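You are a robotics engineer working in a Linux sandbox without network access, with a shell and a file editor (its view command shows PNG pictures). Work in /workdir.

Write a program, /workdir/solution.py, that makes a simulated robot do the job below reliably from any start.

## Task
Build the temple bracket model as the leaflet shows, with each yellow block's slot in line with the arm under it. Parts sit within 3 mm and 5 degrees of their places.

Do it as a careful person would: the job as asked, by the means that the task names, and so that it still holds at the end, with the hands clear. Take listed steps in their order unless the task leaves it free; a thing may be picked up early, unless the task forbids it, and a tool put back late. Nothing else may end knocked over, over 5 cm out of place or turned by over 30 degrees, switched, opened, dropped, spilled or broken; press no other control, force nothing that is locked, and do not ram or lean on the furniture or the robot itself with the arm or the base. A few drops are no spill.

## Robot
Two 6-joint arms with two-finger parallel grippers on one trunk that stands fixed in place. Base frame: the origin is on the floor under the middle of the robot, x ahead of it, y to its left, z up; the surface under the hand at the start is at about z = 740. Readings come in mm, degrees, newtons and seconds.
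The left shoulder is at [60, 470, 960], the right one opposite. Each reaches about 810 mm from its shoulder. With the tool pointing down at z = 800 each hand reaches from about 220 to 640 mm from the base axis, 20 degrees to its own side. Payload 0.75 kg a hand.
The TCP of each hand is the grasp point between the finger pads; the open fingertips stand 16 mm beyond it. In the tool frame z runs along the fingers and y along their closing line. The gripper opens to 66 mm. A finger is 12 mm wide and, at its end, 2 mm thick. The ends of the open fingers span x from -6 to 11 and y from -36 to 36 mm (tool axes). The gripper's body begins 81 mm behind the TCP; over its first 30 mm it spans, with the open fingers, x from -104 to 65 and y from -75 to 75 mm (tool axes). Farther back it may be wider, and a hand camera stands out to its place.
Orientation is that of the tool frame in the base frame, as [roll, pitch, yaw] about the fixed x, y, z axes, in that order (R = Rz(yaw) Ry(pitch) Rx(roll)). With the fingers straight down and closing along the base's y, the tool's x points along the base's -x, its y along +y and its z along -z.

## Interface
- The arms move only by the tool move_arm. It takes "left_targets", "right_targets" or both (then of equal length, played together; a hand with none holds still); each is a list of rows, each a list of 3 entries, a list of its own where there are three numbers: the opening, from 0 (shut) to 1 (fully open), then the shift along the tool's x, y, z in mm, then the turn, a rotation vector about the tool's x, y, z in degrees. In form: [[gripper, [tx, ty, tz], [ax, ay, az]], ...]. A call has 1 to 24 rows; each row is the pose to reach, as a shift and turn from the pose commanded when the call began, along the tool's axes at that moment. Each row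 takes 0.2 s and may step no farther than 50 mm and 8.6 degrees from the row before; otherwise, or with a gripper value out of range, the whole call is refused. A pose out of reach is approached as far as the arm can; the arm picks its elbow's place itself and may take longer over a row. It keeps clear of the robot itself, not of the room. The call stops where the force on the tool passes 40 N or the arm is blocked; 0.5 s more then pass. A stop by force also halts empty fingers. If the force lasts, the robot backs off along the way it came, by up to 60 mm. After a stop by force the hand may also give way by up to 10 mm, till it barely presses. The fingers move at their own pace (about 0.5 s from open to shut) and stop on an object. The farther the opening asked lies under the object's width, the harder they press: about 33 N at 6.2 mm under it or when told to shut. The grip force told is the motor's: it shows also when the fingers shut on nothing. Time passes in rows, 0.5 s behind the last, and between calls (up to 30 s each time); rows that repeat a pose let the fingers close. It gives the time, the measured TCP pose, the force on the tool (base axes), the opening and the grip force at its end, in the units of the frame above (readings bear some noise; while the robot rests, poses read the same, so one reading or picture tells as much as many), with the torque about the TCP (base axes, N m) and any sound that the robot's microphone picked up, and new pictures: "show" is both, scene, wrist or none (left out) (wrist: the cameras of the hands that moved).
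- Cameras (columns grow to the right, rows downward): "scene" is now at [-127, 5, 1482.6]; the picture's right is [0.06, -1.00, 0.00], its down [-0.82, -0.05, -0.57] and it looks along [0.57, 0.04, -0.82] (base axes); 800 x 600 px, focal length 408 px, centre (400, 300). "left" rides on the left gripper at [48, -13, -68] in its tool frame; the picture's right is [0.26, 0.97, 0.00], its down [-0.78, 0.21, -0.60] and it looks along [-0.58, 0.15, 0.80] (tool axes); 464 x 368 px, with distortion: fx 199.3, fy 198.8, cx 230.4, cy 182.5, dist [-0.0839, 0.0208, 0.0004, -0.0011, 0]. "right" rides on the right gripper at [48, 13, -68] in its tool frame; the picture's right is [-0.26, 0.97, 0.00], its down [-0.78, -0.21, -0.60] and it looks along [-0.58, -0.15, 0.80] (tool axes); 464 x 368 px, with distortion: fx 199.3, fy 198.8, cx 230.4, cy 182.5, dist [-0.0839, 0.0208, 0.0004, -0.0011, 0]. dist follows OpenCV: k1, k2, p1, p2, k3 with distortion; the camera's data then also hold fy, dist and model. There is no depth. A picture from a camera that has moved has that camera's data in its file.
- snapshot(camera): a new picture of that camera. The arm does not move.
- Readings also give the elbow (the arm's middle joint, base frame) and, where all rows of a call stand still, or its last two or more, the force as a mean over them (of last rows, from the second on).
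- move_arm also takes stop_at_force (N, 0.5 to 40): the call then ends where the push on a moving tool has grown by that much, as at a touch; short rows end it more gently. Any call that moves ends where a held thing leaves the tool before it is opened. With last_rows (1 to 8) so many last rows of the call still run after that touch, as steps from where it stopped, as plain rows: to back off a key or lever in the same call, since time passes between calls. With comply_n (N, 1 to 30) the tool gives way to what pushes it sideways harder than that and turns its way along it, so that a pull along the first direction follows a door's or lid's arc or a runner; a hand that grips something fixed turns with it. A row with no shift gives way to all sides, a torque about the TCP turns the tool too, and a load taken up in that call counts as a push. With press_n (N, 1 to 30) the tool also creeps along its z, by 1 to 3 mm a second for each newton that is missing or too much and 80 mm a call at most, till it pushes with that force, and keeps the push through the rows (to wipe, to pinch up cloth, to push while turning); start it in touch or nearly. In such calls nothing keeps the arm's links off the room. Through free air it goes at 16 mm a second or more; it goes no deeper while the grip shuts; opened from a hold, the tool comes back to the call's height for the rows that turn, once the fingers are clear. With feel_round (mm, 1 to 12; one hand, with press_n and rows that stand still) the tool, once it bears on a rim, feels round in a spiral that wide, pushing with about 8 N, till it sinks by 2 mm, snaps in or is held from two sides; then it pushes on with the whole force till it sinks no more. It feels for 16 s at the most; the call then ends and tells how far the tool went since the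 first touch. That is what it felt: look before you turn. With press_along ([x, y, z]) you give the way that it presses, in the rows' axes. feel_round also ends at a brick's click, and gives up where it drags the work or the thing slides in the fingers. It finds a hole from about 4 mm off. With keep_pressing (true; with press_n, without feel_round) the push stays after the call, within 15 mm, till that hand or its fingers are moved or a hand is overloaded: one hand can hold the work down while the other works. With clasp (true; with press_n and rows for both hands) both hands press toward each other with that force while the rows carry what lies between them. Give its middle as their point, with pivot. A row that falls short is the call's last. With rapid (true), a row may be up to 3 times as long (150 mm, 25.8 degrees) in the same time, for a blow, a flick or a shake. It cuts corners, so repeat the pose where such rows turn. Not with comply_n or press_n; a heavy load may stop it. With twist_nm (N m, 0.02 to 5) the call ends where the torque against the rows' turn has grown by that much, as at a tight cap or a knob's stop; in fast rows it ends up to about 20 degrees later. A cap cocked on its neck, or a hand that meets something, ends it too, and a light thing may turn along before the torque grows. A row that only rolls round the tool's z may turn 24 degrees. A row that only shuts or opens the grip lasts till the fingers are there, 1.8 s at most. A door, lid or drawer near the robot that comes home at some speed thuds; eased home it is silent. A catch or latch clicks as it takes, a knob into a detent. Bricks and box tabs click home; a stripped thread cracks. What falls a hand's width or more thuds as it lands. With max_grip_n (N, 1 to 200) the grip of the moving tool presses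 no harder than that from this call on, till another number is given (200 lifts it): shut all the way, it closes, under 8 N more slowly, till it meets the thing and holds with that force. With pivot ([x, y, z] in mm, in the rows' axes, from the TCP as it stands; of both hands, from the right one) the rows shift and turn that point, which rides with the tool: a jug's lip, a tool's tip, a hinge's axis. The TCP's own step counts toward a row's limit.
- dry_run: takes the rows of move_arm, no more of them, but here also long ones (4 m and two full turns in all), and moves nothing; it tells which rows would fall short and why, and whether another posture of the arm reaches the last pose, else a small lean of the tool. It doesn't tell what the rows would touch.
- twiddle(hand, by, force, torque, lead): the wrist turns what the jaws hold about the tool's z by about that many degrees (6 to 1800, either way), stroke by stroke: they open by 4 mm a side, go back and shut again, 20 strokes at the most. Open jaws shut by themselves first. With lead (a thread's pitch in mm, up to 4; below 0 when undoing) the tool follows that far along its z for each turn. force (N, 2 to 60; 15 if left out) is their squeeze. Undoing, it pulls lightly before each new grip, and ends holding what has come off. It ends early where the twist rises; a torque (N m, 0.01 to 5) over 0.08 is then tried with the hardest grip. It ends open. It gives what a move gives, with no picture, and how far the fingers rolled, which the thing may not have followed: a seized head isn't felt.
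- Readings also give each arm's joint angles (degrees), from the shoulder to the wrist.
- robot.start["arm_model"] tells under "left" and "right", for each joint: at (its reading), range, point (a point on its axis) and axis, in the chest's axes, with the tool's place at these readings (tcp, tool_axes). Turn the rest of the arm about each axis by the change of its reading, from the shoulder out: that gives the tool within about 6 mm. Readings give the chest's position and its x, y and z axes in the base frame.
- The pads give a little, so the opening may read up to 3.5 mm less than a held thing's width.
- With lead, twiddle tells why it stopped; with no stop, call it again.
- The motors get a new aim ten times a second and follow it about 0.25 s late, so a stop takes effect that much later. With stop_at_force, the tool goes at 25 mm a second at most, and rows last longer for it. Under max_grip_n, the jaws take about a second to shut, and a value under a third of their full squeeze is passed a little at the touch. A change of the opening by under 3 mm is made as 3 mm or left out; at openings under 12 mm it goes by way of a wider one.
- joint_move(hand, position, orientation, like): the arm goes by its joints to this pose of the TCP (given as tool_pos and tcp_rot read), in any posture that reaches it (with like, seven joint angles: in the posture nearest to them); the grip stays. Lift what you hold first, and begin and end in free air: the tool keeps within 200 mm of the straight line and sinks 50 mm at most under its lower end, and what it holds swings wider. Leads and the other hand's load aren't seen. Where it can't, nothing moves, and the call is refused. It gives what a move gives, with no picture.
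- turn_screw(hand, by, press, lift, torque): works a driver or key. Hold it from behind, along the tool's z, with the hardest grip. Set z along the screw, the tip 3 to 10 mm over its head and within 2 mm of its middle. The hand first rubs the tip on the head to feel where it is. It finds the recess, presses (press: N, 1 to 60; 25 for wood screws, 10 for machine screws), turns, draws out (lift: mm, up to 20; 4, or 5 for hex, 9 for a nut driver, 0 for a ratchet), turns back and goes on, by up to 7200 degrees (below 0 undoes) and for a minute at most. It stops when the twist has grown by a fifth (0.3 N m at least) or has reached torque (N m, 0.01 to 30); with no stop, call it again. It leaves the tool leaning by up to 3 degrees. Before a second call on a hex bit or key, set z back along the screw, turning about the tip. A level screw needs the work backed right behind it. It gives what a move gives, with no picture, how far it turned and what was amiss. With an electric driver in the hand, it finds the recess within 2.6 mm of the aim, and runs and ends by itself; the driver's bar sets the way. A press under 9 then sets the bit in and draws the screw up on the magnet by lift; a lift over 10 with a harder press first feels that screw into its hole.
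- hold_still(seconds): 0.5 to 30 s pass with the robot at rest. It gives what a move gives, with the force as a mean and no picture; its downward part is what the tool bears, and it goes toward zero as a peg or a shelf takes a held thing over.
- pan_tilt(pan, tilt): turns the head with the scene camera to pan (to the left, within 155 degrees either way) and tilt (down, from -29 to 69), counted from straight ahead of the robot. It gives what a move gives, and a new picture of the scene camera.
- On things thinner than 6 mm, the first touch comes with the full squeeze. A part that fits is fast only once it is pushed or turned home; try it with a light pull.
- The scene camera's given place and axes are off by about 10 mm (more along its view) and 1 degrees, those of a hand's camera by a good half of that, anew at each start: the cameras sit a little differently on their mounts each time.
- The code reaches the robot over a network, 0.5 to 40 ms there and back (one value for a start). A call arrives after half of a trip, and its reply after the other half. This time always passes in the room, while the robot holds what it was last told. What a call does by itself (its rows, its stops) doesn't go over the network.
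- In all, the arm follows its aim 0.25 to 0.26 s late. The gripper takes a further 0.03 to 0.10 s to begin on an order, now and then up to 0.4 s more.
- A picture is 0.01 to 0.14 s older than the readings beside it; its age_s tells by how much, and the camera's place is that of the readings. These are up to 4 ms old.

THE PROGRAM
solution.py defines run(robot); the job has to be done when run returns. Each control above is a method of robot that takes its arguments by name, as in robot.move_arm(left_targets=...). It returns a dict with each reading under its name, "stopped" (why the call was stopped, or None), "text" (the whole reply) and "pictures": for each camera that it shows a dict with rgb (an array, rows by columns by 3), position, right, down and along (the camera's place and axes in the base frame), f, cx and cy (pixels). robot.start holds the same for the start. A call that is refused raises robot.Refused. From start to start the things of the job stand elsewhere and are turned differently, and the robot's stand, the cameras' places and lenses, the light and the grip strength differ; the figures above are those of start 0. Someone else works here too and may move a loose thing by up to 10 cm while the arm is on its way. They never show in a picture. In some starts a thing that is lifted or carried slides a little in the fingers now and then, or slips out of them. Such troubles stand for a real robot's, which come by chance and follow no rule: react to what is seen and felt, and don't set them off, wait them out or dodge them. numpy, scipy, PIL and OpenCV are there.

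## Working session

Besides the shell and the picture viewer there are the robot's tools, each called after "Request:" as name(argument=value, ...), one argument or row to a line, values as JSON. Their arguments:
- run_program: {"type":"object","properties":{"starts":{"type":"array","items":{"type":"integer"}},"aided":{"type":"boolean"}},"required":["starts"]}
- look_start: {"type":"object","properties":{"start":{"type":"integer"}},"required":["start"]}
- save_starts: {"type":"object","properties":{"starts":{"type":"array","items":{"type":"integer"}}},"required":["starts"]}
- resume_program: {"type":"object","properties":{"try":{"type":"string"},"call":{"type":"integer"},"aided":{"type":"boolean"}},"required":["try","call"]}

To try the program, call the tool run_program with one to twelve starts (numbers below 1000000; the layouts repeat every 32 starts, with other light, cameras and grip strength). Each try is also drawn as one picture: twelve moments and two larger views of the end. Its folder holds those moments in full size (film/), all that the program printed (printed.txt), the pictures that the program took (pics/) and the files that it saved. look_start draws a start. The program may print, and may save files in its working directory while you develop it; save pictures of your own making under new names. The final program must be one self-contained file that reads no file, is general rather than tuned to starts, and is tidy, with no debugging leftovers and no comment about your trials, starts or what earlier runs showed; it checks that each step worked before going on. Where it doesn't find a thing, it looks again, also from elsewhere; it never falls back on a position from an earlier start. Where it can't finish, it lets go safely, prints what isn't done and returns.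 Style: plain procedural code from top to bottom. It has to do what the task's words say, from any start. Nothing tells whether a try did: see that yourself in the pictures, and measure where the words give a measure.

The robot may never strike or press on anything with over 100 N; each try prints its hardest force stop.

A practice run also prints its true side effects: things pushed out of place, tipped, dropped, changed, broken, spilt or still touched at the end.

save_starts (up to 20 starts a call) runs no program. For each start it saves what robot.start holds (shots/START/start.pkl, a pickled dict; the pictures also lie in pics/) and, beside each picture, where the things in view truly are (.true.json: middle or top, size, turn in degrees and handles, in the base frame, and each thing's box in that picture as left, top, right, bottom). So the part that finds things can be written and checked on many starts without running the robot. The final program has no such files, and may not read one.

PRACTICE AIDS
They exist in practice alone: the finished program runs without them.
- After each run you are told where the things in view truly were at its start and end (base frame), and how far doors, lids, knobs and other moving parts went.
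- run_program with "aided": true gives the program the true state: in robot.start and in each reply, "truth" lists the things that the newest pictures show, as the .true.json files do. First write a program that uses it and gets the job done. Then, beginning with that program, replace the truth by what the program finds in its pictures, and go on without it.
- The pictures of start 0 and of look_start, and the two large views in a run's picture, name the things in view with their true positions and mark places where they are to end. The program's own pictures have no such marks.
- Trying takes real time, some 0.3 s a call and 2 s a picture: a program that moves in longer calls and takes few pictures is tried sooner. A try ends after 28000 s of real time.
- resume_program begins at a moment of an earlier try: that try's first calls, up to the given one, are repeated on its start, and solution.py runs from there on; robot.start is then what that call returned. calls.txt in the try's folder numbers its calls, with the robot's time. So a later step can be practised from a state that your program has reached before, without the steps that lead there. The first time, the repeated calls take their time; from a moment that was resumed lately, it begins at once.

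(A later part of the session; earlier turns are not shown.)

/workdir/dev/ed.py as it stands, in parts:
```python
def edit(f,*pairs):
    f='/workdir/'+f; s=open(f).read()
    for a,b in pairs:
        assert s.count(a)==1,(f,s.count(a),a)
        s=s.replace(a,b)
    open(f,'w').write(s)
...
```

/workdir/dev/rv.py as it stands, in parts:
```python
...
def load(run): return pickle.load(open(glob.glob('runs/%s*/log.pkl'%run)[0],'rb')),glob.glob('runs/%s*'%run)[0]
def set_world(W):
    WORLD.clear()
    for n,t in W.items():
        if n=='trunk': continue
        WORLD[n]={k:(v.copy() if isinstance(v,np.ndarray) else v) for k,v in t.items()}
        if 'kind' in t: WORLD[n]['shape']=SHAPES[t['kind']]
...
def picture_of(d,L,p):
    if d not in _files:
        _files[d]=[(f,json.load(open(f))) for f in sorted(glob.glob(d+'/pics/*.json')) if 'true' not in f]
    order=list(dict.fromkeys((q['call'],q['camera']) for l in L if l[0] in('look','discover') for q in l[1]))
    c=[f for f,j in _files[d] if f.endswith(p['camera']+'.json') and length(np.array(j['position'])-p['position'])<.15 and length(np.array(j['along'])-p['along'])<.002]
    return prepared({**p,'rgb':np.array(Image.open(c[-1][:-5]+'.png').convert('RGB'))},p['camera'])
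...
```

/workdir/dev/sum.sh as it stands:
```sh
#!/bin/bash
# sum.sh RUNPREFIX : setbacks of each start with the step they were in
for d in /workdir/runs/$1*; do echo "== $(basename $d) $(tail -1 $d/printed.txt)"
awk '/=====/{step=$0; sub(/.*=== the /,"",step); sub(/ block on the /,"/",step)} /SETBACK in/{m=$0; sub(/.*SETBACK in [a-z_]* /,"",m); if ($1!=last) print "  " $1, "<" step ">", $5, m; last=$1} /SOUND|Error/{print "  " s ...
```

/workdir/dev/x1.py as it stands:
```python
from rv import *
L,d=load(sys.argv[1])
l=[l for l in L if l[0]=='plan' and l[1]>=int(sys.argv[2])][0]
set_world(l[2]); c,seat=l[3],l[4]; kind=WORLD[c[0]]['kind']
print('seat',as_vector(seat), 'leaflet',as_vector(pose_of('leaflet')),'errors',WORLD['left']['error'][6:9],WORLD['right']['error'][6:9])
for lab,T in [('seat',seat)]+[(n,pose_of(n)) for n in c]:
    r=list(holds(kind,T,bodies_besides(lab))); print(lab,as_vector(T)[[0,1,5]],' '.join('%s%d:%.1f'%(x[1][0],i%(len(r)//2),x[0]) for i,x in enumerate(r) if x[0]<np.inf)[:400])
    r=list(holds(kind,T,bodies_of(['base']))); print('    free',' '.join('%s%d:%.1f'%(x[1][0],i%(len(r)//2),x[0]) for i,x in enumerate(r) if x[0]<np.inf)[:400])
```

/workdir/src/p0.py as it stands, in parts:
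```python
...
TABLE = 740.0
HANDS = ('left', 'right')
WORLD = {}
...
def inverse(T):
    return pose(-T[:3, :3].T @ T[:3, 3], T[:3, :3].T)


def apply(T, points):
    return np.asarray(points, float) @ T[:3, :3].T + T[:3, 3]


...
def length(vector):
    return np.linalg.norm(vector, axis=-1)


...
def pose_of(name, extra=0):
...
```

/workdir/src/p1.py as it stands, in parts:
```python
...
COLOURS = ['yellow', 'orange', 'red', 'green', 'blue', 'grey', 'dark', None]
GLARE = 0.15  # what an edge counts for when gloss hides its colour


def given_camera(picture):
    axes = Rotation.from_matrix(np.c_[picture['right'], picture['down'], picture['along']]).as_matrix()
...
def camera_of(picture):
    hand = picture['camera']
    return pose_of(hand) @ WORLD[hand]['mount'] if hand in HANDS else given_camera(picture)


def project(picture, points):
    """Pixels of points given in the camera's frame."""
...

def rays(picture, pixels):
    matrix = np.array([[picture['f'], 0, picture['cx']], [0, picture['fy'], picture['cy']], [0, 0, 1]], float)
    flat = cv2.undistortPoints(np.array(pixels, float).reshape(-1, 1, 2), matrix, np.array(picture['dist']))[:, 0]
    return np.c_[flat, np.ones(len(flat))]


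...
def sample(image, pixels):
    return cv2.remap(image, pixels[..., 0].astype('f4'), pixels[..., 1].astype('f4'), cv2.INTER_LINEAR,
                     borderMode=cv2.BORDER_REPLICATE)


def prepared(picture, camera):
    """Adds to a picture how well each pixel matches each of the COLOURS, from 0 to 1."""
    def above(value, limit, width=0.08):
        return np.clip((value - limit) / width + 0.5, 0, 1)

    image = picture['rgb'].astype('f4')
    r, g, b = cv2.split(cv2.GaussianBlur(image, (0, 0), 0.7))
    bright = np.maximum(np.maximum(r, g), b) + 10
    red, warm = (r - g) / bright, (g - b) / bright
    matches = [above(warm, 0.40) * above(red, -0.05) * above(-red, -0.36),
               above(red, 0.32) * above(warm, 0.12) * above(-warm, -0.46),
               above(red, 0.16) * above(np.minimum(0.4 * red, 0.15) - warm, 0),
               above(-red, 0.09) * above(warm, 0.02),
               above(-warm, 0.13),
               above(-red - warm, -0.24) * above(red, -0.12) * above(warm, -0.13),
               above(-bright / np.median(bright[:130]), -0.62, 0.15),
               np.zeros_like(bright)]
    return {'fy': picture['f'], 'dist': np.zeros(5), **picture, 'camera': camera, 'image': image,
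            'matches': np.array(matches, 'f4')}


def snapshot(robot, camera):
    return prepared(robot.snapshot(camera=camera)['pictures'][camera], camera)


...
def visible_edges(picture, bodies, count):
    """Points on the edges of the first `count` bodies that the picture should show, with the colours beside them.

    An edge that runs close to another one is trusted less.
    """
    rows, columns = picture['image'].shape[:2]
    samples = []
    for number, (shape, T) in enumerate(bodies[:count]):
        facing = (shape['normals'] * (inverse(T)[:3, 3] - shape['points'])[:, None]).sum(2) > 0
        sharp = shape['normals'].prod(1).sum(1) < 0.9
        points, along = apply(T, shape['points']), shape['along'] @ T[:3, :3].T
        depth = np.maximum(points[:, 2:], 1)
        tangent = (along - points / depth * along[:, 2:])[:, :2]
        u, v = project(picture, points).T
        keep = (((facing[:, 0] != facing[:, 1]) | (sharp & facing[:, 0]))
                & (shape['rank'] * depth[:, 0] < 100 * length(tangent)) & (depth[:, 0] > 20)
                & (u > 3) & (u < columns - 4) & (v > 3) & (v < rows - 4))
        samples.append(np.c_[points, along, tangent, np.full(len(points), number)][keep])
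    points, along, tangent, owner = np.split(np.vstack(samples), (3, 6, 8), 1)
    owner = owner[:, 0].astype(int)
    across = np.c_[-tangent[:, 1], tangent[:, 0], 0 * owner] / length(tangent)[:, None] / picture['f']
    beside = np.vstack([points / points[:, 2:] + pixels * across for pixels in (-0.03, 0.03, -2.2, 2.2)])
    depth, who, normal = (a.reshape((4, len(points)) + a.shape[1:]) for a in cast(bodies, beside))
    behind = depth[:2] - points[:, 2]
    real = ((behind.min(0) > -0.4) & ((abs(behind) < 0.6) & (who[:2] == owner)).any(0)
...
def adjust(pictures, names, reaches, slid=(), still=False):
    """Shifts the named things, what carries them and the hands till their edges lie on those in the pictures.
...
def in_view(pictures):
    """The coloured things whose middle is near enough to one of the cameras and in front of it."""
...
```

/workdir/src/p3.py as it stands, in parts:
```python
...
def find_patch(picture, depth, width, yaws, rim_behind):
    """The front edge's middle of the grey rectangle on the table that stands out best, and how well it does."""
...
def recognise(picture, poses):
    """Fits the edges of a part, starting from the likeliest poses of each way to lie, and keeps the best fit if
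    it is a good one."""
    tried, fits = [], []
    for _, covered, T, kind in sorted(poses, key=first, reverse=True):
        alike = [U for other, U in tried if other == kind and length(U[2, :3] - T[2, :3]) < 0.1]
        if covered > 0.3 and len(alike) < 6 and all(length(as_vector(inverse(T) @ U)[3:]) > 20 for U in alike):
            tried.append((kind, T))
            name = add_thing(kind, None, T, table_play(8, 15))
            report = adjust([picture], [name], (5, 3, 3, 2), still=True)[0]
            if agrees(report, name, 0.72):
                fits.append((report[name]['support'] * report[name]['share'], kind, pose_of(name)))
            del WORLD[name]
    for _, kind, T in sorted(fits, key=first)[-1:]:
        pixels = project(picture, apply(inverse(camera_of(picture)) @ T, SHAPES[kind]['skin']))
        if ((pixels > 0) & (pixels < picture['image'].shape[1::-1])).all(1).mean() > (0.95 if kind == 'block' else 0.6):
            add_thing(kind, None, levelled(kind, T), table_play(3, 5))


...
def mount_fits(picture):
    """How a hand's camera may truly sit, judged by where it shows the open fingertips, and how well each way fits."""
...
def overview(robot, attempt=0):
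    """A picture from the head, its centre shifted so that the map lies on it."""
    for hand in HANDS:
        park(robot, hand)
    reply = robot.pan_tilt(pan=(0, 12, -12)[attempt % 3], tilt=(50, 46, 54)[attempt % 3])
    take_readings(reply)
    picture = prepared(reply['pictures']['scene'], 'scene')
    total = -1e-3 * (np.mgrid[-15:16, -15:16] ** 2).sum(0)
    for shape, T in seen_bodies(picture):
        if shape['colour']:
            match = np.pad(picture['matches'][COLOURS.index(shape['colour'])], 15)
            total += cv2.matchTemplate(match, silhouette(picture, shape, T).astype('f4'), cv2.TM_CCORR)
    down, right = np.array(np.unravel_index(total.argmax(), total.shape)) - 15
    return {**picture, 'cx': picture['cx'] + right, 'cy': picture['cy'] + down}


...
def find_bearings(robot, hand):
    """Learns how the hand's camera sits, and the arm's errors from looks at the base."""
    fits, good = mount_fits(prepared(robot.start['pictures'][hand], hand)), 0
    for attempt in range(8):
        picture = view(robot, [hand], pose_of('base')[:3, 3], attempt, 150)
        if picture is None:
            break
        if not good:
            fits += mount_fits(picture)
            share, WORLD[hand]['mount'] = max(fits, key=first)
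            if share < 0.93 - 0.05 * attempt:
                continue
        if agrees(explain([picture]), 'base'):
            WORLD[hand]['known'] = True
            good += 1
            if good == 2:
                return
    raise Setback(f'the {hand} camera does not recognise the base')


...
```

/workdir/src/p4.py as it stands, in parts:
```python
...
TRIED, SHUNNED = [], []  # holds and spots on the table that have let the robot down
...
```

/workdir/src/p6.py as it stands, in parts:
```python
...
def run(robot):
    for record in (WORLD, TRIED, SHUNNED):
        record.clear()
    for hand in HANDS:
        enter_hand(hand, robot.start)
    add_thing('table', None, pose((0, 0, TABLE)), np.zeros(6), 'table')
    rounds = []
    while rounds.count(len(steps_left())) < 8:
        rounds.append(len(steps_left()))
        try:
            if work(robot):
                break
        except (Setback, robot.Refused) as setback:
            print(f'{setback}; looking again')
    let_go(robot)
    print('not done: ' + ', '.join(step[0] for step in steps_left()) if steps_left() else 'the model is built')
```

View /workdir/pics/a.png

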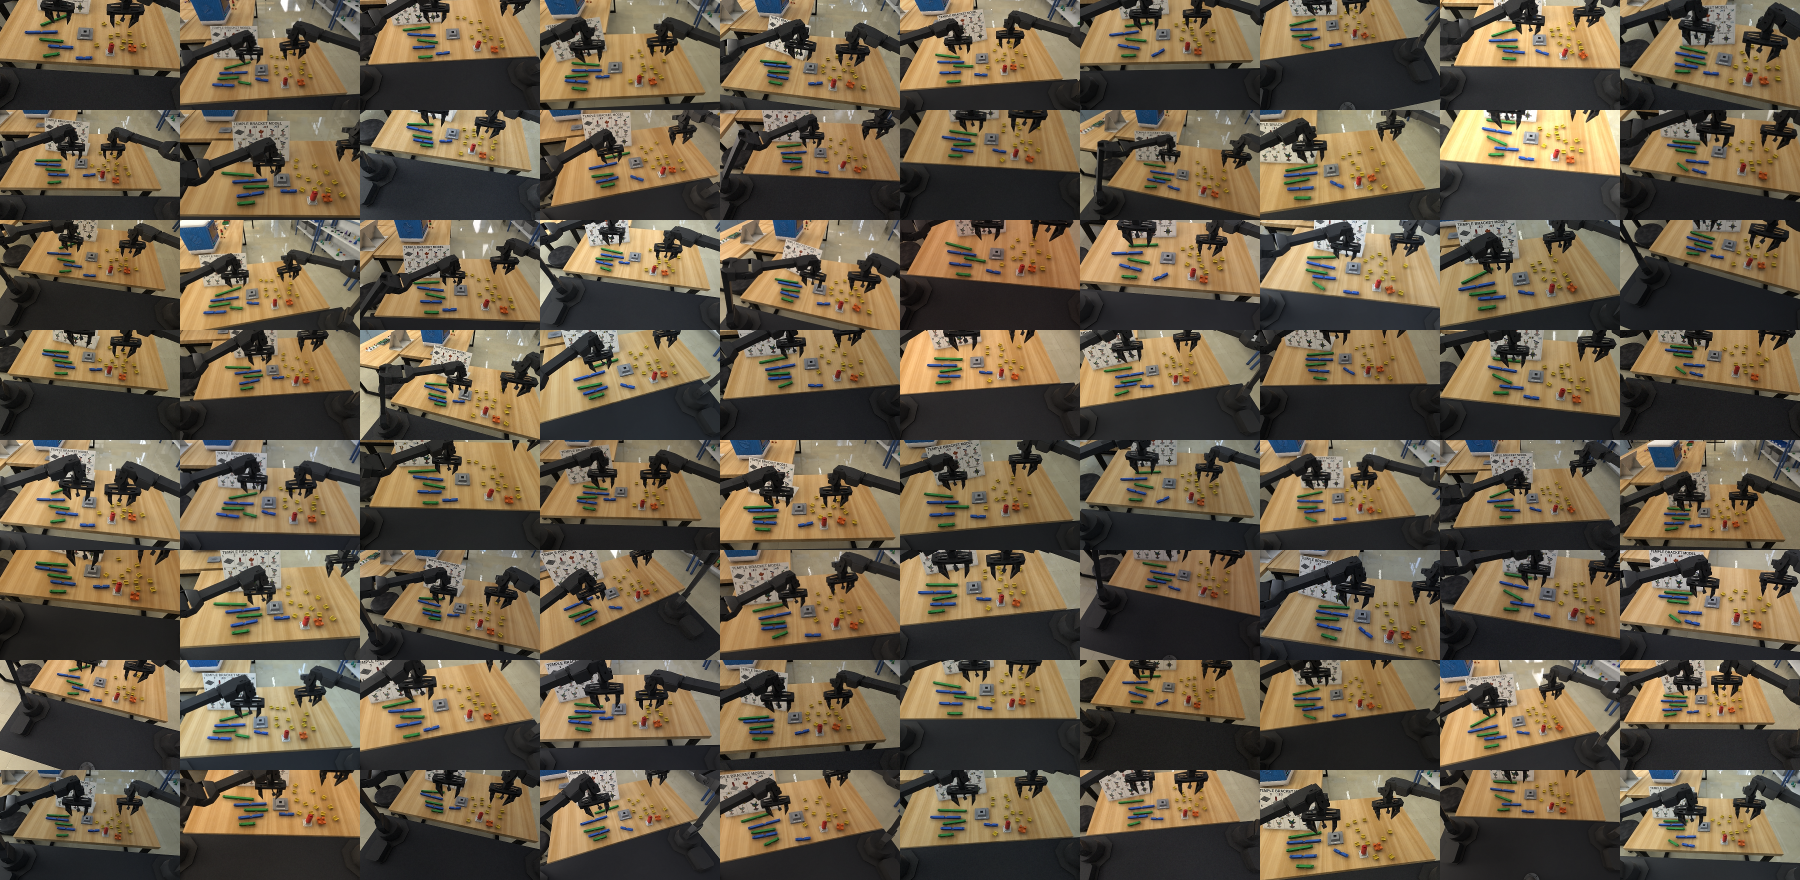

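```bash
cd /workdir; cat > e_tmp.py <<'E'
from dev.ed import *
edit('src/p1.py',
("GLARE = 0.15  # what an edge counts for when gloss hides its colour\n",
 "GLARE = 0.15  # what an edge counts for when gloss hides its colour\nWOOD = np.array([1, 0.80, 0.52])  # the table's colour in white light\nGAINS = {}\n"),
("    image = picture['rgb'].astype('f4')\n","    image = (picture['rgb'] * GAINS.get(camera, 1)).astype('f4')\n"),
("def snapshot(robot, camera):",'''def balanced(picture):
    """Learns a camera's colour cast from a picture that shows much of the table, and takes it out."""
    points = apply(inverse(camera_of(picture)), list(itertools.product(range(280, 680, 8), range(-400, 400, 8), [TABLE])))
    pixels = project(picture, points[points[:, 2] > length(points) / 2])
    colours = sample(picture['rgb'], pixels[None, in_frame(picture, pixels)])[0] + 1.0
    wood = colours[(colours[:, 0] > np.maximum(1.25 * colours[:, 2], 80)) & (colours[:, 0] < 252)]
    if len(wood) > 50:
        GAINS[picture['camera']] = WOOD * np.median(wood[:, :1] / wood, 0)
    return prepared(picture, picture['camera'])


def snapshot(robot, camera):'''),
("def rays(picture, pixels):",'''def in_frame(picture, pixels):
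    return ((pixels > 3) & (pixels < np.array(picture['rgb'].shape[1::-1]) - 4)).all(1)


def rays(picture, pixels):'''),
("""    rows, columns = picture['image'].shape[:2]
    samples = []""","""    samples = []"""),
("""        u, v = project(picture, points).T
""",""),
("""                & (u > 3) & (u < columns - 4) & (v > 3) & (v < rows - 4))""","""                & in_frame(picture, project(picture, points)))"""))
edit('src/p3.py',
("        if ((pixels > 0) & (pixels < picture['image'].shape[1::-1])).all(1).mean() > (0.95 if kind == 'block' else 0.6):",
 "        if in_frame(picture, pixels).mean() > (0.95 if kind == 'block' else 0.6):"),
("    picture = prepared(reply['pictures']['scene'], 'scene')","    picture = balanced(prepared(reply['pictures']['scene'], 'scene'))"),
("""        if not good:
            fits += mount_fits(picture)""","""        if not good:
            picture = balanced(picture)
            fits += mount_fits(picture)"""))
edit('src/p6.py',("(WORLD, TRIED, SHUNNED)","(WORLD, GAINS, TRIED, SHUNNED)"))
E
python3 e_tmp.py; rm e_tmp.py
cat > dev/c2.py <<'E'
from rv import *
import os
for d in sorted(glob.glob('runs/02[0124]_*')):
    L,d=load(d[5:]); out=[]
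    for c in ('scene','left','right'):
        ls=[l for l in L if l[0] in('look','discover') and l[1][0]['camera']==c][:2]
        for l in ls[:1 if c=='scene' else 2]:
            GAINS.clear(); set_world(l[2]); balanced(picture_of(d,L,l[1][0])); out.append('%s %.2f %.2f'%(c[0],*GAINS.get(c,np.zeros(3))[1:]))
    print(d[5:],' | '.join(out))
E
python3 dev/c2.py 2>&1 | tail -32
```

```text
020_start0 s 1.01 1.04 | l 0.98 0.98 | l 0.98 0.96 | r 0.98 0.94 | r 0.98 0.94
020_start1 s 1.02 1.03 | l 1.06 1.10 | l 1.04 1.08 | r 1.02 1.00 | r 1.02 0.98
020_start13 s 1.03 1.05 | l 0.99 0.95 | l 0.98 0.94 | r 1.05 1.08 | r 1.05 1.08
020_start2 s 1.01 1.00 | l 1.03 1.00 | l 1.03 1.00 | r 1.02 0.98 | r 1.02 0.98
021_start19 s 1.00 1.01 | l 0.97 0.95 | l 0.96 0.92 | r 0.99 0.96 | r 0.98 0.93
021_start3 s 1.01 1.06 | l 1.02 1.05 | l 1.01 1.05 | r 0.98 0.95 | r 0.97 0.94
021_start4 s 1.00 1.00 | l 1.04 1.05 | l 1.03 1.03 | r 1.00 0.95 | r 0.99 0.93
021_start5 s 1.02 1.04 | l 1.04 1.08 | l 1.03 1.03 | r 0.99 0.95 | r 0.99 0.94
021_start6 s 0.99 0.99 | l 0.96 0.95 | l 0.96 0.93 | r 0.94 0.90 | r 0.93 0.86
021_start7 s 0.98 0.97 | l 0.98 0.96 | l 0.97 0.95 | r 0.98 0.93 | r 0.98 0.94
021_start8 s 0.98 0.95 | l 0.96 0.91 | l 0.96 0.89 | r 0.92 0.86 | r 0.92 0.86
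021_start9 s 0.97 0.95 | l 1.03 1.05 | l 1.02 1.03 | r 1.00 0.95 | r 0.99 0.92
022_start3 s 1.01 1.05 | l 1.02 1.05 | l 1.01 1.05 | r 0.97 0.95 | r 0.98 0.97
022_start4 s 1.00 1.00 | l 1.04 1.05 | l 1.03 1.03 | r 1.00 0.95 | r 0.99 0.93
022_start5 s 1.02 1.03 | l 1.04 1.08 | l 1.03 1.03 | r 0.99 0.95 | r 0.99 0.94
022_start9 s 0.97 0.94 | l 1.03 1.05 | l 1.02 1.03 | r 1.00 0.95 | r 0.99 0.92
024_start32 s 1.05 1.15 | l 0.92 0.92 | l 0.91 0.89 | r 1.01 1.04 | r 1.02 1.05
024_start34 s 0.99 0.98 | l 0.93 0.88 | l 0.93 0.87 | r 1.10 1.13 | r 1.10 1.14
024_start35 s 0.96 0.90 | l 0.96 0.88 | l 0.96 0.88 | r 0.96 0.88 | r 0.96 0.87
024_start37 s 1.15 1.21
024_start38 s 1.01 0.98 | l 0.99 0.97 | l 0.99 0.96 | r 1.01 0.96 | r 1.00 0.95
024_start39 s 0.94 0.85 | l 0.94 0.87 | l 0.94 0.85 | r 0.92 0.80 | r 0.92 0.83
024_start41 s 0.99 0.97 | l 1.02 1.01 | l 1.01 0.98 | r 0.99 0.95 | r 0.98 0.92
024_start45 s 0.93 0.85 | l 1.01 0.96 | l 1.00 0.94 | r 0.99 0.94 | r 0.99 0.95
024_start50 s 0.98 0.98 | l 1.02 1.02 | l 1.02 1.03 | r 0.93 0.87 | r 0.94 0.89
024_start51 s 1.01 1.03 | l 0.99 0.97 | l 0.98 0.95 | r 0.97 0.92 | r 0.97 0.90
```

```bash
cd /workdir; sed -i 's/WOOD = np.array(\[1, 0.80, 0.52\])/WOOD = np.array([1, 0.805, 0.535])/' src/p1.py; cat > dev/c3.py <<'E'
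from rv import *
for d in sorted(glob.glob('runs/024_*')):
    L,d=load(d[5:]); out=[]
    l=[l for l in L if l[0]=='discover'][0]; set_world(l[2])
    for bal in (0,1):
        GAINS.clear(); P=picture_of(d,L,l[1][0]); P=balanced(P) if bal else P
        out.append('%.2f %.2f'%(find_patch(P,81,426,range(-44,45,4),False)[0],find_patch(P,114,111,[0],True)[0]))
    G={}
    for c in HANDS:
        for l in [l for l in L if l[0]=='look' and l[1][0]['camera']==c][:1]:
            GAINS.clear(); set_world(l[2]); balanced(picture_of(d,L,l[1][0])); G.update(GAINS)
    looks=[l for l in L if l[0]=='look'][::8]; R=[]
    for l in looks:
        r=[]
        for g in ({},G):
            GAINS.clear(); GAINS.update(g); set_world(l[3]); P=[picture_of(d,L,p) for p in l[1]]; n=in_view(P)
            rep=adjust(P,n,(2,),still=True)[0] if n else {}
            r+=[sum(x['share']*x['expected'] for x in rep.values())/max(1,sum(x['expected'] for x in rep.values())),sum(x['support'] for x in rep.values())]
        R.append(r)
    print(d[5:],out,np.mean(R,0).round(3) if R else '')
E
python3 dev/c3.py 2>&1 | tail -12
```

```text
024_start32 ['0.63 0.83', '0.87 0.92'] [  0.89 549.69   0.89 545.79]
024_start34 ['0.82 0.72', '0.82 0.72'] [  0.89 517.16   0.9  562.09]
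024_start35 ['0.76 0.78', '0.75 0.77'] [  0.91 593.22   0.91 579.94]
024_start37 ['0.38 0.91', '0.82 0.95'] 
024_start38 ['0.69 0.78', '0.69 0.78'] [  0.89 562.84   0.89 565.89]
024_start39 ['0.55 0.79', '0.57 0.76'] [  0.91 569.1    0.91 556.12]
024_start41 ['0.54 0.80', '0.54 0.80'] [  0.9  512.43   0.91 517.95]
024_start45 ['0.80 0.74', '0.79 0.74'] [  0.93 527.71   0.93 526.7 ]
024_start50 ['0.68 0.80', '0.68 0.80'] [  0.94 671.09   0.93 659.49]
024_start51 ['0.80 0.78', '0.80 0.79'] [  0.89 473.26   0.89 469.86]
```

```bash
cd /workdir; dev/sum.sh 024_start5 3; python3 dev/map.py 024_start50; python3 dev/x1.py 024_start50 760 | cut -c1-250; grep -n "make_room" -A1 runs/024_start50/trace.txt | grep -v "make_room\|^--\|build_step" | head; grep ' plan ' runs/024_start50/trace.txt | cut -c1-170 | head -30
```

```text
== 024_start50 placed 15 calls 815 cpu 199
  [280 <right/short blue> pick the block 5 is not where it was
  [801 <long green> build_step no grasp on the long green is free
  [808 <long green> build_step no grasp on the long green is free
== 024_start51 placed 20 calls 1075 cpu 192
  [284 <right/short blue> pick the block 2 is not where it was
seat [478.39  41.49 904.75  -0.27   0.11  -0.29] leaflet [646.5 228.5 740.    0.    0.    0. ] errors [ 8.7  15.97  0.53] [5.87 8.2  0.69]
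seat [478.39  41.49  -0.29] l2:2.2 l12:2.4 l25:2.2 l34:3.0 l35:2.3 l40:0.9 l41:0.6 l42:0.5 l45:1.4 l46:2.0 l50:1.0 l51:0.7 l52:0.7 l55:1.2 l56:0.9 l57:1.6 l58:2.7 l64:0.7 l65:0.3 l66:0.4 l67:0.4 l68:0.6 l69:0.7 l71:2.1 l74:0.8 l75:0.5 l76:0.5 l77:0.6
    free l0:0.8 l1:0.5 l2:0.6 l5:0.6 l6:0.3 l7:0.4 l8:0.5 l9:0.6 l10:1.0 l11:0.7 l12:0.7 l15:0.8 l16:0.5 l17:0.5 l18:0.6 l19:0.7 l20:0.8 l21:0.5 l22:1.1 l24:0.7 l25:0.3 l26:0.3 l27:0.4 l28:0.5 l29:0.6 l30:1.0 l31:0.7 l32:1.4 l34:0.9 l35:0.5 l36:0.4 l
long green 1 [610.31 293.58  87.68] 
    free l1:0.5 l2:0.3 l3:0.2 l4:0.2 l5:0.2 l6:0.3 l7:0.4 l8:0.7 l11:0.7 l12:0.5 l13:0.4 l14:0.4 l15:0.4 l16:0.4 l17:0.5 l18:0.6 l19:1.4 l21:0.5 l22:0.3 l23:0.2 l24:0.2 l25:0.2 l26:0.3 l27:0.4 l28:0.7 l31:0.7 l32:0.5 l33:0.4 l34:0.4 l35:0.4 l36:0.4 l
39-[38 83] pick 
[70 126]  plan column 1 [ 327.1 -136.     1.9] up [0. 0. 1.] right tcp [-2.5  0.  72.5] z [ 0.5  0.  -0.9] [] 0.3s
[116 179]  plan capital 1 [ 311.5 -233.1    0.6] up [-0. -0.  1.] right tcp [-0.  -2.5 25.5] z [ 0.   0.5 -0.9] [] 0.2s
[142 213]  plan short blue 1 [292.1  56.5  86.6] up [-0. -0.  1.] left tcp [43.3 -0.  22. ] z [-0.2  0.  -1. ] [] 1.9s
[182 262]  plan short green 1 [302.3 260.5  96.3] up [-0. -0.  1.] left tcp [-48.6   0.   21.1] z [ 0.3 -0.  -1. ] [] 1.7s
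[222 312]  plan block 7 [411.5 -55.6  59.1] up [ 0. -0.  1.] right tcp [-2.5  0.  22. ] z [ 0.5  0.  -0.9] [('set_down', '[329.5 -41.  740. ]')] 1.8s
[245 351]  plan block 7 [329.3 -40.7   1.1] up [-0.  0.  1.] left tcp [-2.5  0.  22. ] z [ 0.5  0.  -0.9] [] 0.4s
[273 389]  plan block 5 [507.6 -85.7  76.2] up [ 0. -0.  1.] right tcp [-2.5  0.  22. ] z [ 0.5  0.  -0.9] [] 0.4s
[298 448]  plan block 5 [452.2 -64.   77.2] up [0. 0. 1.] right tcp [-3.7  0.  21.6] z [ 0.6  0.  -0.8] [] 0.5s
[324 478]  plan block 9 [ 538.7 -148.   106.2] up [ 0. -0.  1.] right tcp [-0.9  0.  22. ] z [ 0.3  0.  -0.9] [('set_down', '[303.5 -41.  740. ]')] 2.3s
[353 518]  plan block 5 [304.7 -40.3   1.1] up [ 0. -0.  1.] left tcp [ 0.7  0.  21.5] z [ 0.2  0.  -1. ] [] 0.5s
[385 557]  plan block 3 [ 490.2 -158.3   95.5] up [-0.  0.  1.] right tcp [-2.5  0.  22. ] z [ 0.5  0.  -0.9] [] 0.4s
[418 602]  plan middle blue 1 [355.4 199.5  90.5] up [-0.  0.  1.] left tcp [19.5 -0.  28. ] z [-0.5  0.  -0.9] [] 3.5s
[483 670]  plan middle green 1 [419.9 282.5  68.3] up [-0. -0.  1.] left tcp [17.9 -0.  22.5] z [-0.3  0.  -0.9] [] 3.2s
[546 740]  plan block 2 [ 594.9 -148.5   83. ] up [-0.  0.  1.] right tcp [-0.9  0.  22. ] z [ 0.3  0.  -0.9] [('set_down', '[303.5 127.  740. ]')] 3.8s
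[574 786]  plan block 2 [303.7 129.4  60.2] up [0. 0. 1.] left tcp [ 3.7 -0.  21.6] z [-0.6  0.  -0.8] [] 0.4s
[608 832]  plan block 6 [ 467.  -207.5  111.1] up [-0.  0.  1.] right tcp [ 0.9 -0.  22. ] z [-0.3  0.  -0.9] [] 0.5s
[648 881]  plan block 8 [ 374.3 -195.6   89.4] up [ 0. -0.  1.] right tcp [ 0.7  0.  21.5] z [ 0.2  0.  -1. ] [('set_down', '[303.5 -41.  740. ]')] 4.5s
[673 918]  plan block 2 [304.8 -41.1   0.7] up [-0.  0.  1.] left tcp [ 0.7  0.  21.5] z [ 0.2  0.  -1. ] [] 0.5s
[725 975]  plan block 4 [ 535.7 -210.5   -0.9] up [-0. -0.  1.] right tcp [-2.5  0.  22. ] z [ 0.5  0.  -0.9] [] 0.4s
[757 1014]  plan long blue 1 [510.5 303.6  84. ] up [-0.  0.  1.] left tcp [-17.9   0.   22.5] z [ 0.3  0.  -0.9] [] 3.2s
```

View /workdir/pics/a.png

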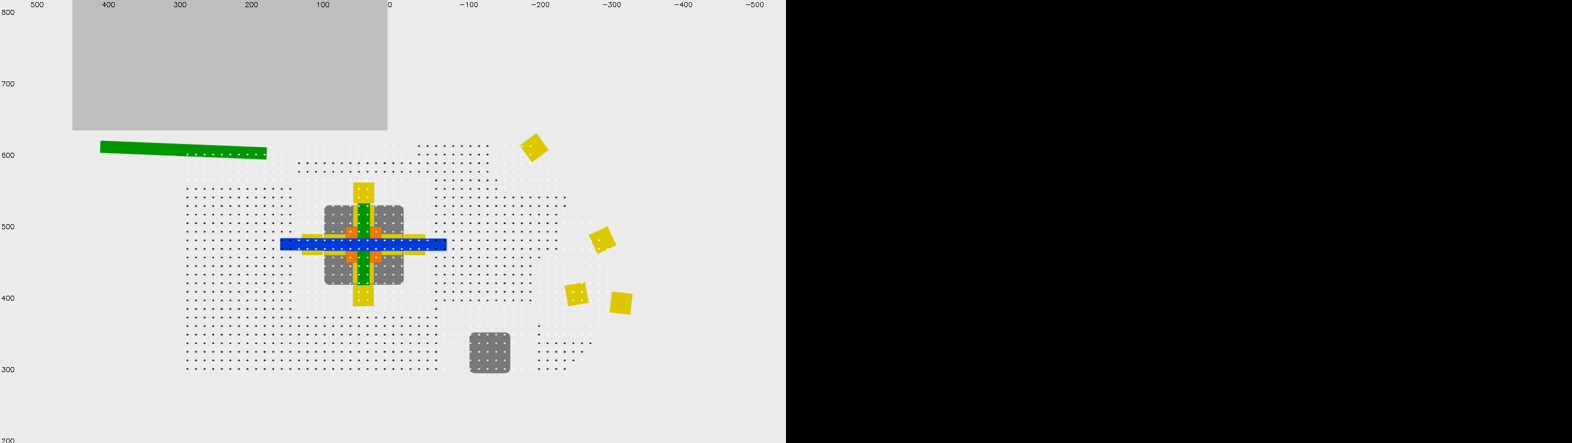

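```bash
cd /workdir; cat dev/yaw.py; cat > dev/s1.py <<'E'
# true vs mapped offset of the top arm from the column's axis, at each release
from rv import *
NAMES={'short blue':'short blue arm','middle blue':'middle blue arm','long blue':'long blue arm','middle green':'middle green arm','long green':'long green arm','short green':'short green arm','capital':'capital block','column':'red column'}
def things_of(l): return l[2] if isinstance(l[2],list) else l[2]['things']
for run in sys.argv[1:]:
    L,d=load(run); print(run); tr=[l for l in L if l[0]=='truth']
    col=[t['centre'] for l in tr for t in things_of(l) if t['name']=='red column'][-1]; c=np.round(np.array(col[:2])/10)*10
    out=[]
    for i,l in enumerate(L):
        if l[0]=='call' and l[2]=='insert':
            j=next(k for k in range(i,len(L)) if L[k][0]=='call' and L[k][2] in('release','free_hands'))
            set_world(L[j][3]); part=l[4][0]; kind=WORLD[part]['kind']; ref=l[4][1] if kind=='block' else part
            est=(inverse(pose_of('base'))@pose_of(ref))[:2,3]
            def true(after):
                for t in tr:
                    if t[1]>=after:
                        for x in things_of(t):
                            if x['name']==NAMES[WORLD[ref]['kind']]: return np.array(x['centre'][:2])-c
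                return np.array([9,9])
            held=(inverse(pose_of(l[4][1])@l[4][2])@pose_of(part))[:3,3]; held=(pose_of(l[4][1])@l[4][2])[:2,:2]@held[:2]
            out.append('%s%s map %.1f %.1f true %d %d after %d %d rel %.1f %.1f'%(WORLD[part]['on'][0],kind[:1]+kind.split()[-1][:2],*est,*true(L[j][1]),*true(L[j][1]+4),*held))
    for k in range(0,len(out),3): print('  '+' | '.join(out[k:k+3]))
E
python3 dev/s1.py 024_start41 024_start34 024_start35 024_start39
```

```text
from rv import *
for run in sys.argv[1:]:
    L,d=load(run); truth={l[1]:l[2] for l in L if l[0]=='truth'}; out=[]
    step=None
    for l in L:
        if l[0]=='call' and l[2]=='build_step': step=l[4]; 
        if l[0]=='call' and l[2]=='insert': out.append([_ for _ in [step[0][4:].replace(' block on the ','/')]]); ins=True
        if l[0]=='call' and l[2] in('pick',): ins=False
        if l[0]=='look' and out and ins and step[1] not in('column','capital'):
            set_world(l[3]); c=step[2]
            if c not in WORLD: continue
            y=np.degrees(np.arctan2(pose_of(c)[1,0],pose_of(c)[0,0])); y=(y+45)%90-45
            nm=c[4:]+' arm' if c!='the capital' else 'capital block'
            t=[t for t in truth.get(l[1][0]['call'],[]) if t['name']==nm]
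            out[-1].append('%.1f/%s'%(y,'%d'%((t[0]['yaw']+45)%90-45) if t else '?'))
    print(run)
    for o in out[2:]: print('  ',*o[:9])
024_start41
  lcco map 0.6 -0.7 true 1 -1 after 0 0 rel 0.6 -0.7 | lcca map 0.1 -0.4 true 1 -1 after 0 0 rel -0.2 -0.0 | lsbl map 0.4 -0.2 true 1 -1 after 0 -1 rel -0.1 -0.3
  lsgr map 0.4 -0.5 true 0 -1 after 0 0 rel 0.3 -0.0 | lbbl map 0.1 -0.0 true 1 0 after 1 0 rel 0.3 -0.4 | lbbl map 0.1 0.2 true 0 0 after 0 0 rel 0.1 -0.1
  lbbl map -0.0 1.1 true 0 0 after 0 0 rel -0.1 -0.7 | lbbl map -1.0 -0.3 true 0 0 after 1 0 rel -0.4 -0.3 | lmbl map 1.0 -0.1 true 2 -1 after 1 -1 rel 0.4 -0.5
  lmgr map -0.1 -1.2 true 1 -1 after 0 -2 rel -1.2 -0.4 | lbbl map 0.1 -0.0 true 0 -2 after 0 -2 rel -0.4 -0.3 | rbbl map -0.0 -0.1 true 0 0 after 0 0 rel -0.4 -1.9
  lbbl map -0.1 -0.1 true 1 0 after 1 0 rel -0.2 0.1 | lbbl map 0.5 0.1 true 1 0 after 1 0 rel -1.7 -0.5 | llbl map -1.1 0.2 true 0 0 after 0 1 rel -0.7 0.8
  llgr map -0.2 -0.3 true 1 -1 after 1 -1 rel -0.4 0.1 | lbbl map -0.1 0.1 true 1 0 after 1 0 rel 0.2 -0.0 | rbbl map 0.3 -0.3 true 1 0 after 1 0 rel -0.0 -1.1
  lbbl map 0.2 -0.2 true 1 -1 after 1 -1 rel 0.2 -0.1 | lbbl map 1.5 0.0 true 3 0 after 3 0 rel -1.7 -0.4
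024_start34
  rcco map -0.0 -0.2 true 0 0 after 0 0 rel -0.0 -0.2 | rcca map -0.3 0.4 true 0 0 after 0 0 rel -0.4 0.4 | rsbl map 0.5 -0.9 true 0 -1 after 0 -1 rel 0.3 -0.4
  rsgr map 0.2 0.3 true 1 1 after 1 0 rel 0.4 0.3 | rbbl map 0.2 -0.3 true 1 0 after 1 0 rel 0.8 0.3 | rbbl map 0.2 0.5 true 1 1 after 0 1 rel 0.5 0.4
  rbbl map 0.0 0.6 true 0 1 after 0 1 rel 0.1 -0.3 | rbbl map -0.3 0.4 true 1 0 after 1 0 rel -0.4 -0.3 | rmbl map 0.5 0.1 true 1 1 after 0 0 rel 0.4 0.7
  lmgr map -0.1 -0.7 true 1 0 after 0 0 rel -0.5 -0.0 | rbbl map -0.1 0.4 true 0 0 after 0 0 rel 0.5 0.3 | rbbl map 0.7 -0.7 true 1 1 after 1 1 rel 0.4 0.1
  rbbl map 0.1 0.1 true 1 1 after 1 1 rel 0.1 -0.2 | rbbl map 0.8 0.8 true 2 1 after 2 1 rel -1.2 0.5 | llbl map 0.3 0.0 true 2 1 after 1 1 rel -0.6 -0.4
  rlgr map 2.0 0.7 true 3 1 after 2 0 rel -0.1 -0.3 | rbbl map -0.1 0.0 true 2 0 after 2 0 rel 1.2 -0.2 | rbbl map 0.5 1.0 true 2 2 after 2 2 rel -0.4 -1.1
  rbbl map -0.1 0.1 true 1 1 after 1 0 rel -0.3 -0.3 | rbbl map 1.6 0.4 true 3 0 after 3 0 rel -0.8 0.6
024_start35
  lcco map 0.1 0.3 true 1 0 after 0 0 rel 0.1 0.3 | lcca map -0.5 0.5 true 0 0 after 0 0 rel -0.6 0.3 | lsbl map -0.1 1.2 true 0 1 after 0 1 rel -0.4 0.7
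  lsgr map 0.8 -0.5 true 1 -1 after 0 0 rel -0.1 -0.1 | lbbl map 0.1 -0.2 true 0 0 after 0 0 rel -0.4 0.2 | lbbl map 0.2 -0.1 true 0 0 after 0 0 rel -0.3 0.1
  lbbl map 0.4 -0.9 true 1 -1 after 1 -1 rel -0.3 0.9 | lbbl map 0.0 -0.3 true 1 0 after 1 0 rel -0.5 -0.2 | lmbl map -0.3 0.7 true 0 0 after 0 0 rel -0.5 0.2
  lmgr map -0.1 -0.4 true 0 0 after 1 0 rel -0.3 0.0 | lbbl map 0.1 0.0 true 1 0 after 1 0 rel 0.1 -0.1 | lbbl map 0.2 -0.5 true 1 -1 after 0 0 rel 0.2 -0.0
  lbbl map -0.5 -0.8 true 0 -1 after 0 -1 rel -0.4 1.2 | lbbl map -0.7 -0.2 true 2 -1 after 0 -1 rel 0.0 1.2 | llbl map -0.2 0.1 true 0 0 after 0 0 rel -0.1 -0.0
  llgr map -1.1 -0.0 true -1 0 after 0 0 rel -0.5 0.6 | lbbl map 0.1 -0.2 true -1 0 after -1 0 rel -1.0 0.3 | rbbl map -0.6 -0.2 true -1 1 after -1 1 rel -0.3 -0.9
  lbbl map -0.5 -0.0 true -1 0 after -1 0 rel -0.4 1.0 | lbbl map -0.4 0.2 true -1 1 after 0 0 rel -0.5 0.1
024_start39
  lcco map 0.1 0.2 true 0 0 after 0 0 rel 0.1 0.2 | rcca map 0.5 0.3 true 1 1 after 0 0 rel 0.4 -0.1 | lsbl map -0.3 -0.1 true 0 0 after 0 0 rel -0.2 -0.2
  lsgr map 0.6 -1.1 true 1 -1 after 1 0 rel 0.4 -0.6 | lbbl map -0.0 -0.0 true 1 0 after 1 0 rel 0.7 0.5 | rbbl map 0.3 -0.6 true 1 0 after 1 1 rel -0.2 -0.1
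  lbbl map 0.6 0.3 true 1 0 after 1 0 rel 0.1 0.3 | rbbl map 0.5 0.0 true 1 1 after 1 1 rel -0.6 0.5 | lmbl map 0.6 -0.0 true 1 0 after 1 0 rel 0.3 -0.2
  lmgr map -0.2 -0.3 true 1 0 after 0 0 rel -0.2 -0.2 | lbbl map -0.0 -0.2 true -1 0 after -1 0 rel -0.9 0.6 | rbbl map -0.2 -0.5 true -1 0 after -1 0 rel -0.3 0.2
  lbbl map 0.5 0.1 true 0 0 after 0 -1 rel -0.6 0.3 | rbbl map -0.4 -0.3 true 0 0 after 0 0 rel -0.4 -1.0 | llbl map -0.8 -0.4 true -1 -1 after -1 0 rel -0.2 1.0
  llgr map 0.3 -0.6 true 1 -1 after 1 -1 rel 0.4 -0.2 | lbbl map -0.1 -0.1 true 0 0 after 0 0 rel 0.5 0.0 | rbbl map -0.1 -0.2 true 0 -1 after 0 -1 rel 0.2 -0.1
  lbbl map 0.4 -0.1 true 0 0 after 0 -2 rel -0.5 0.9 | rbbl map -0.5 -0.5 true 0 -1 after 0 -1 rel 0.5 0.1
```

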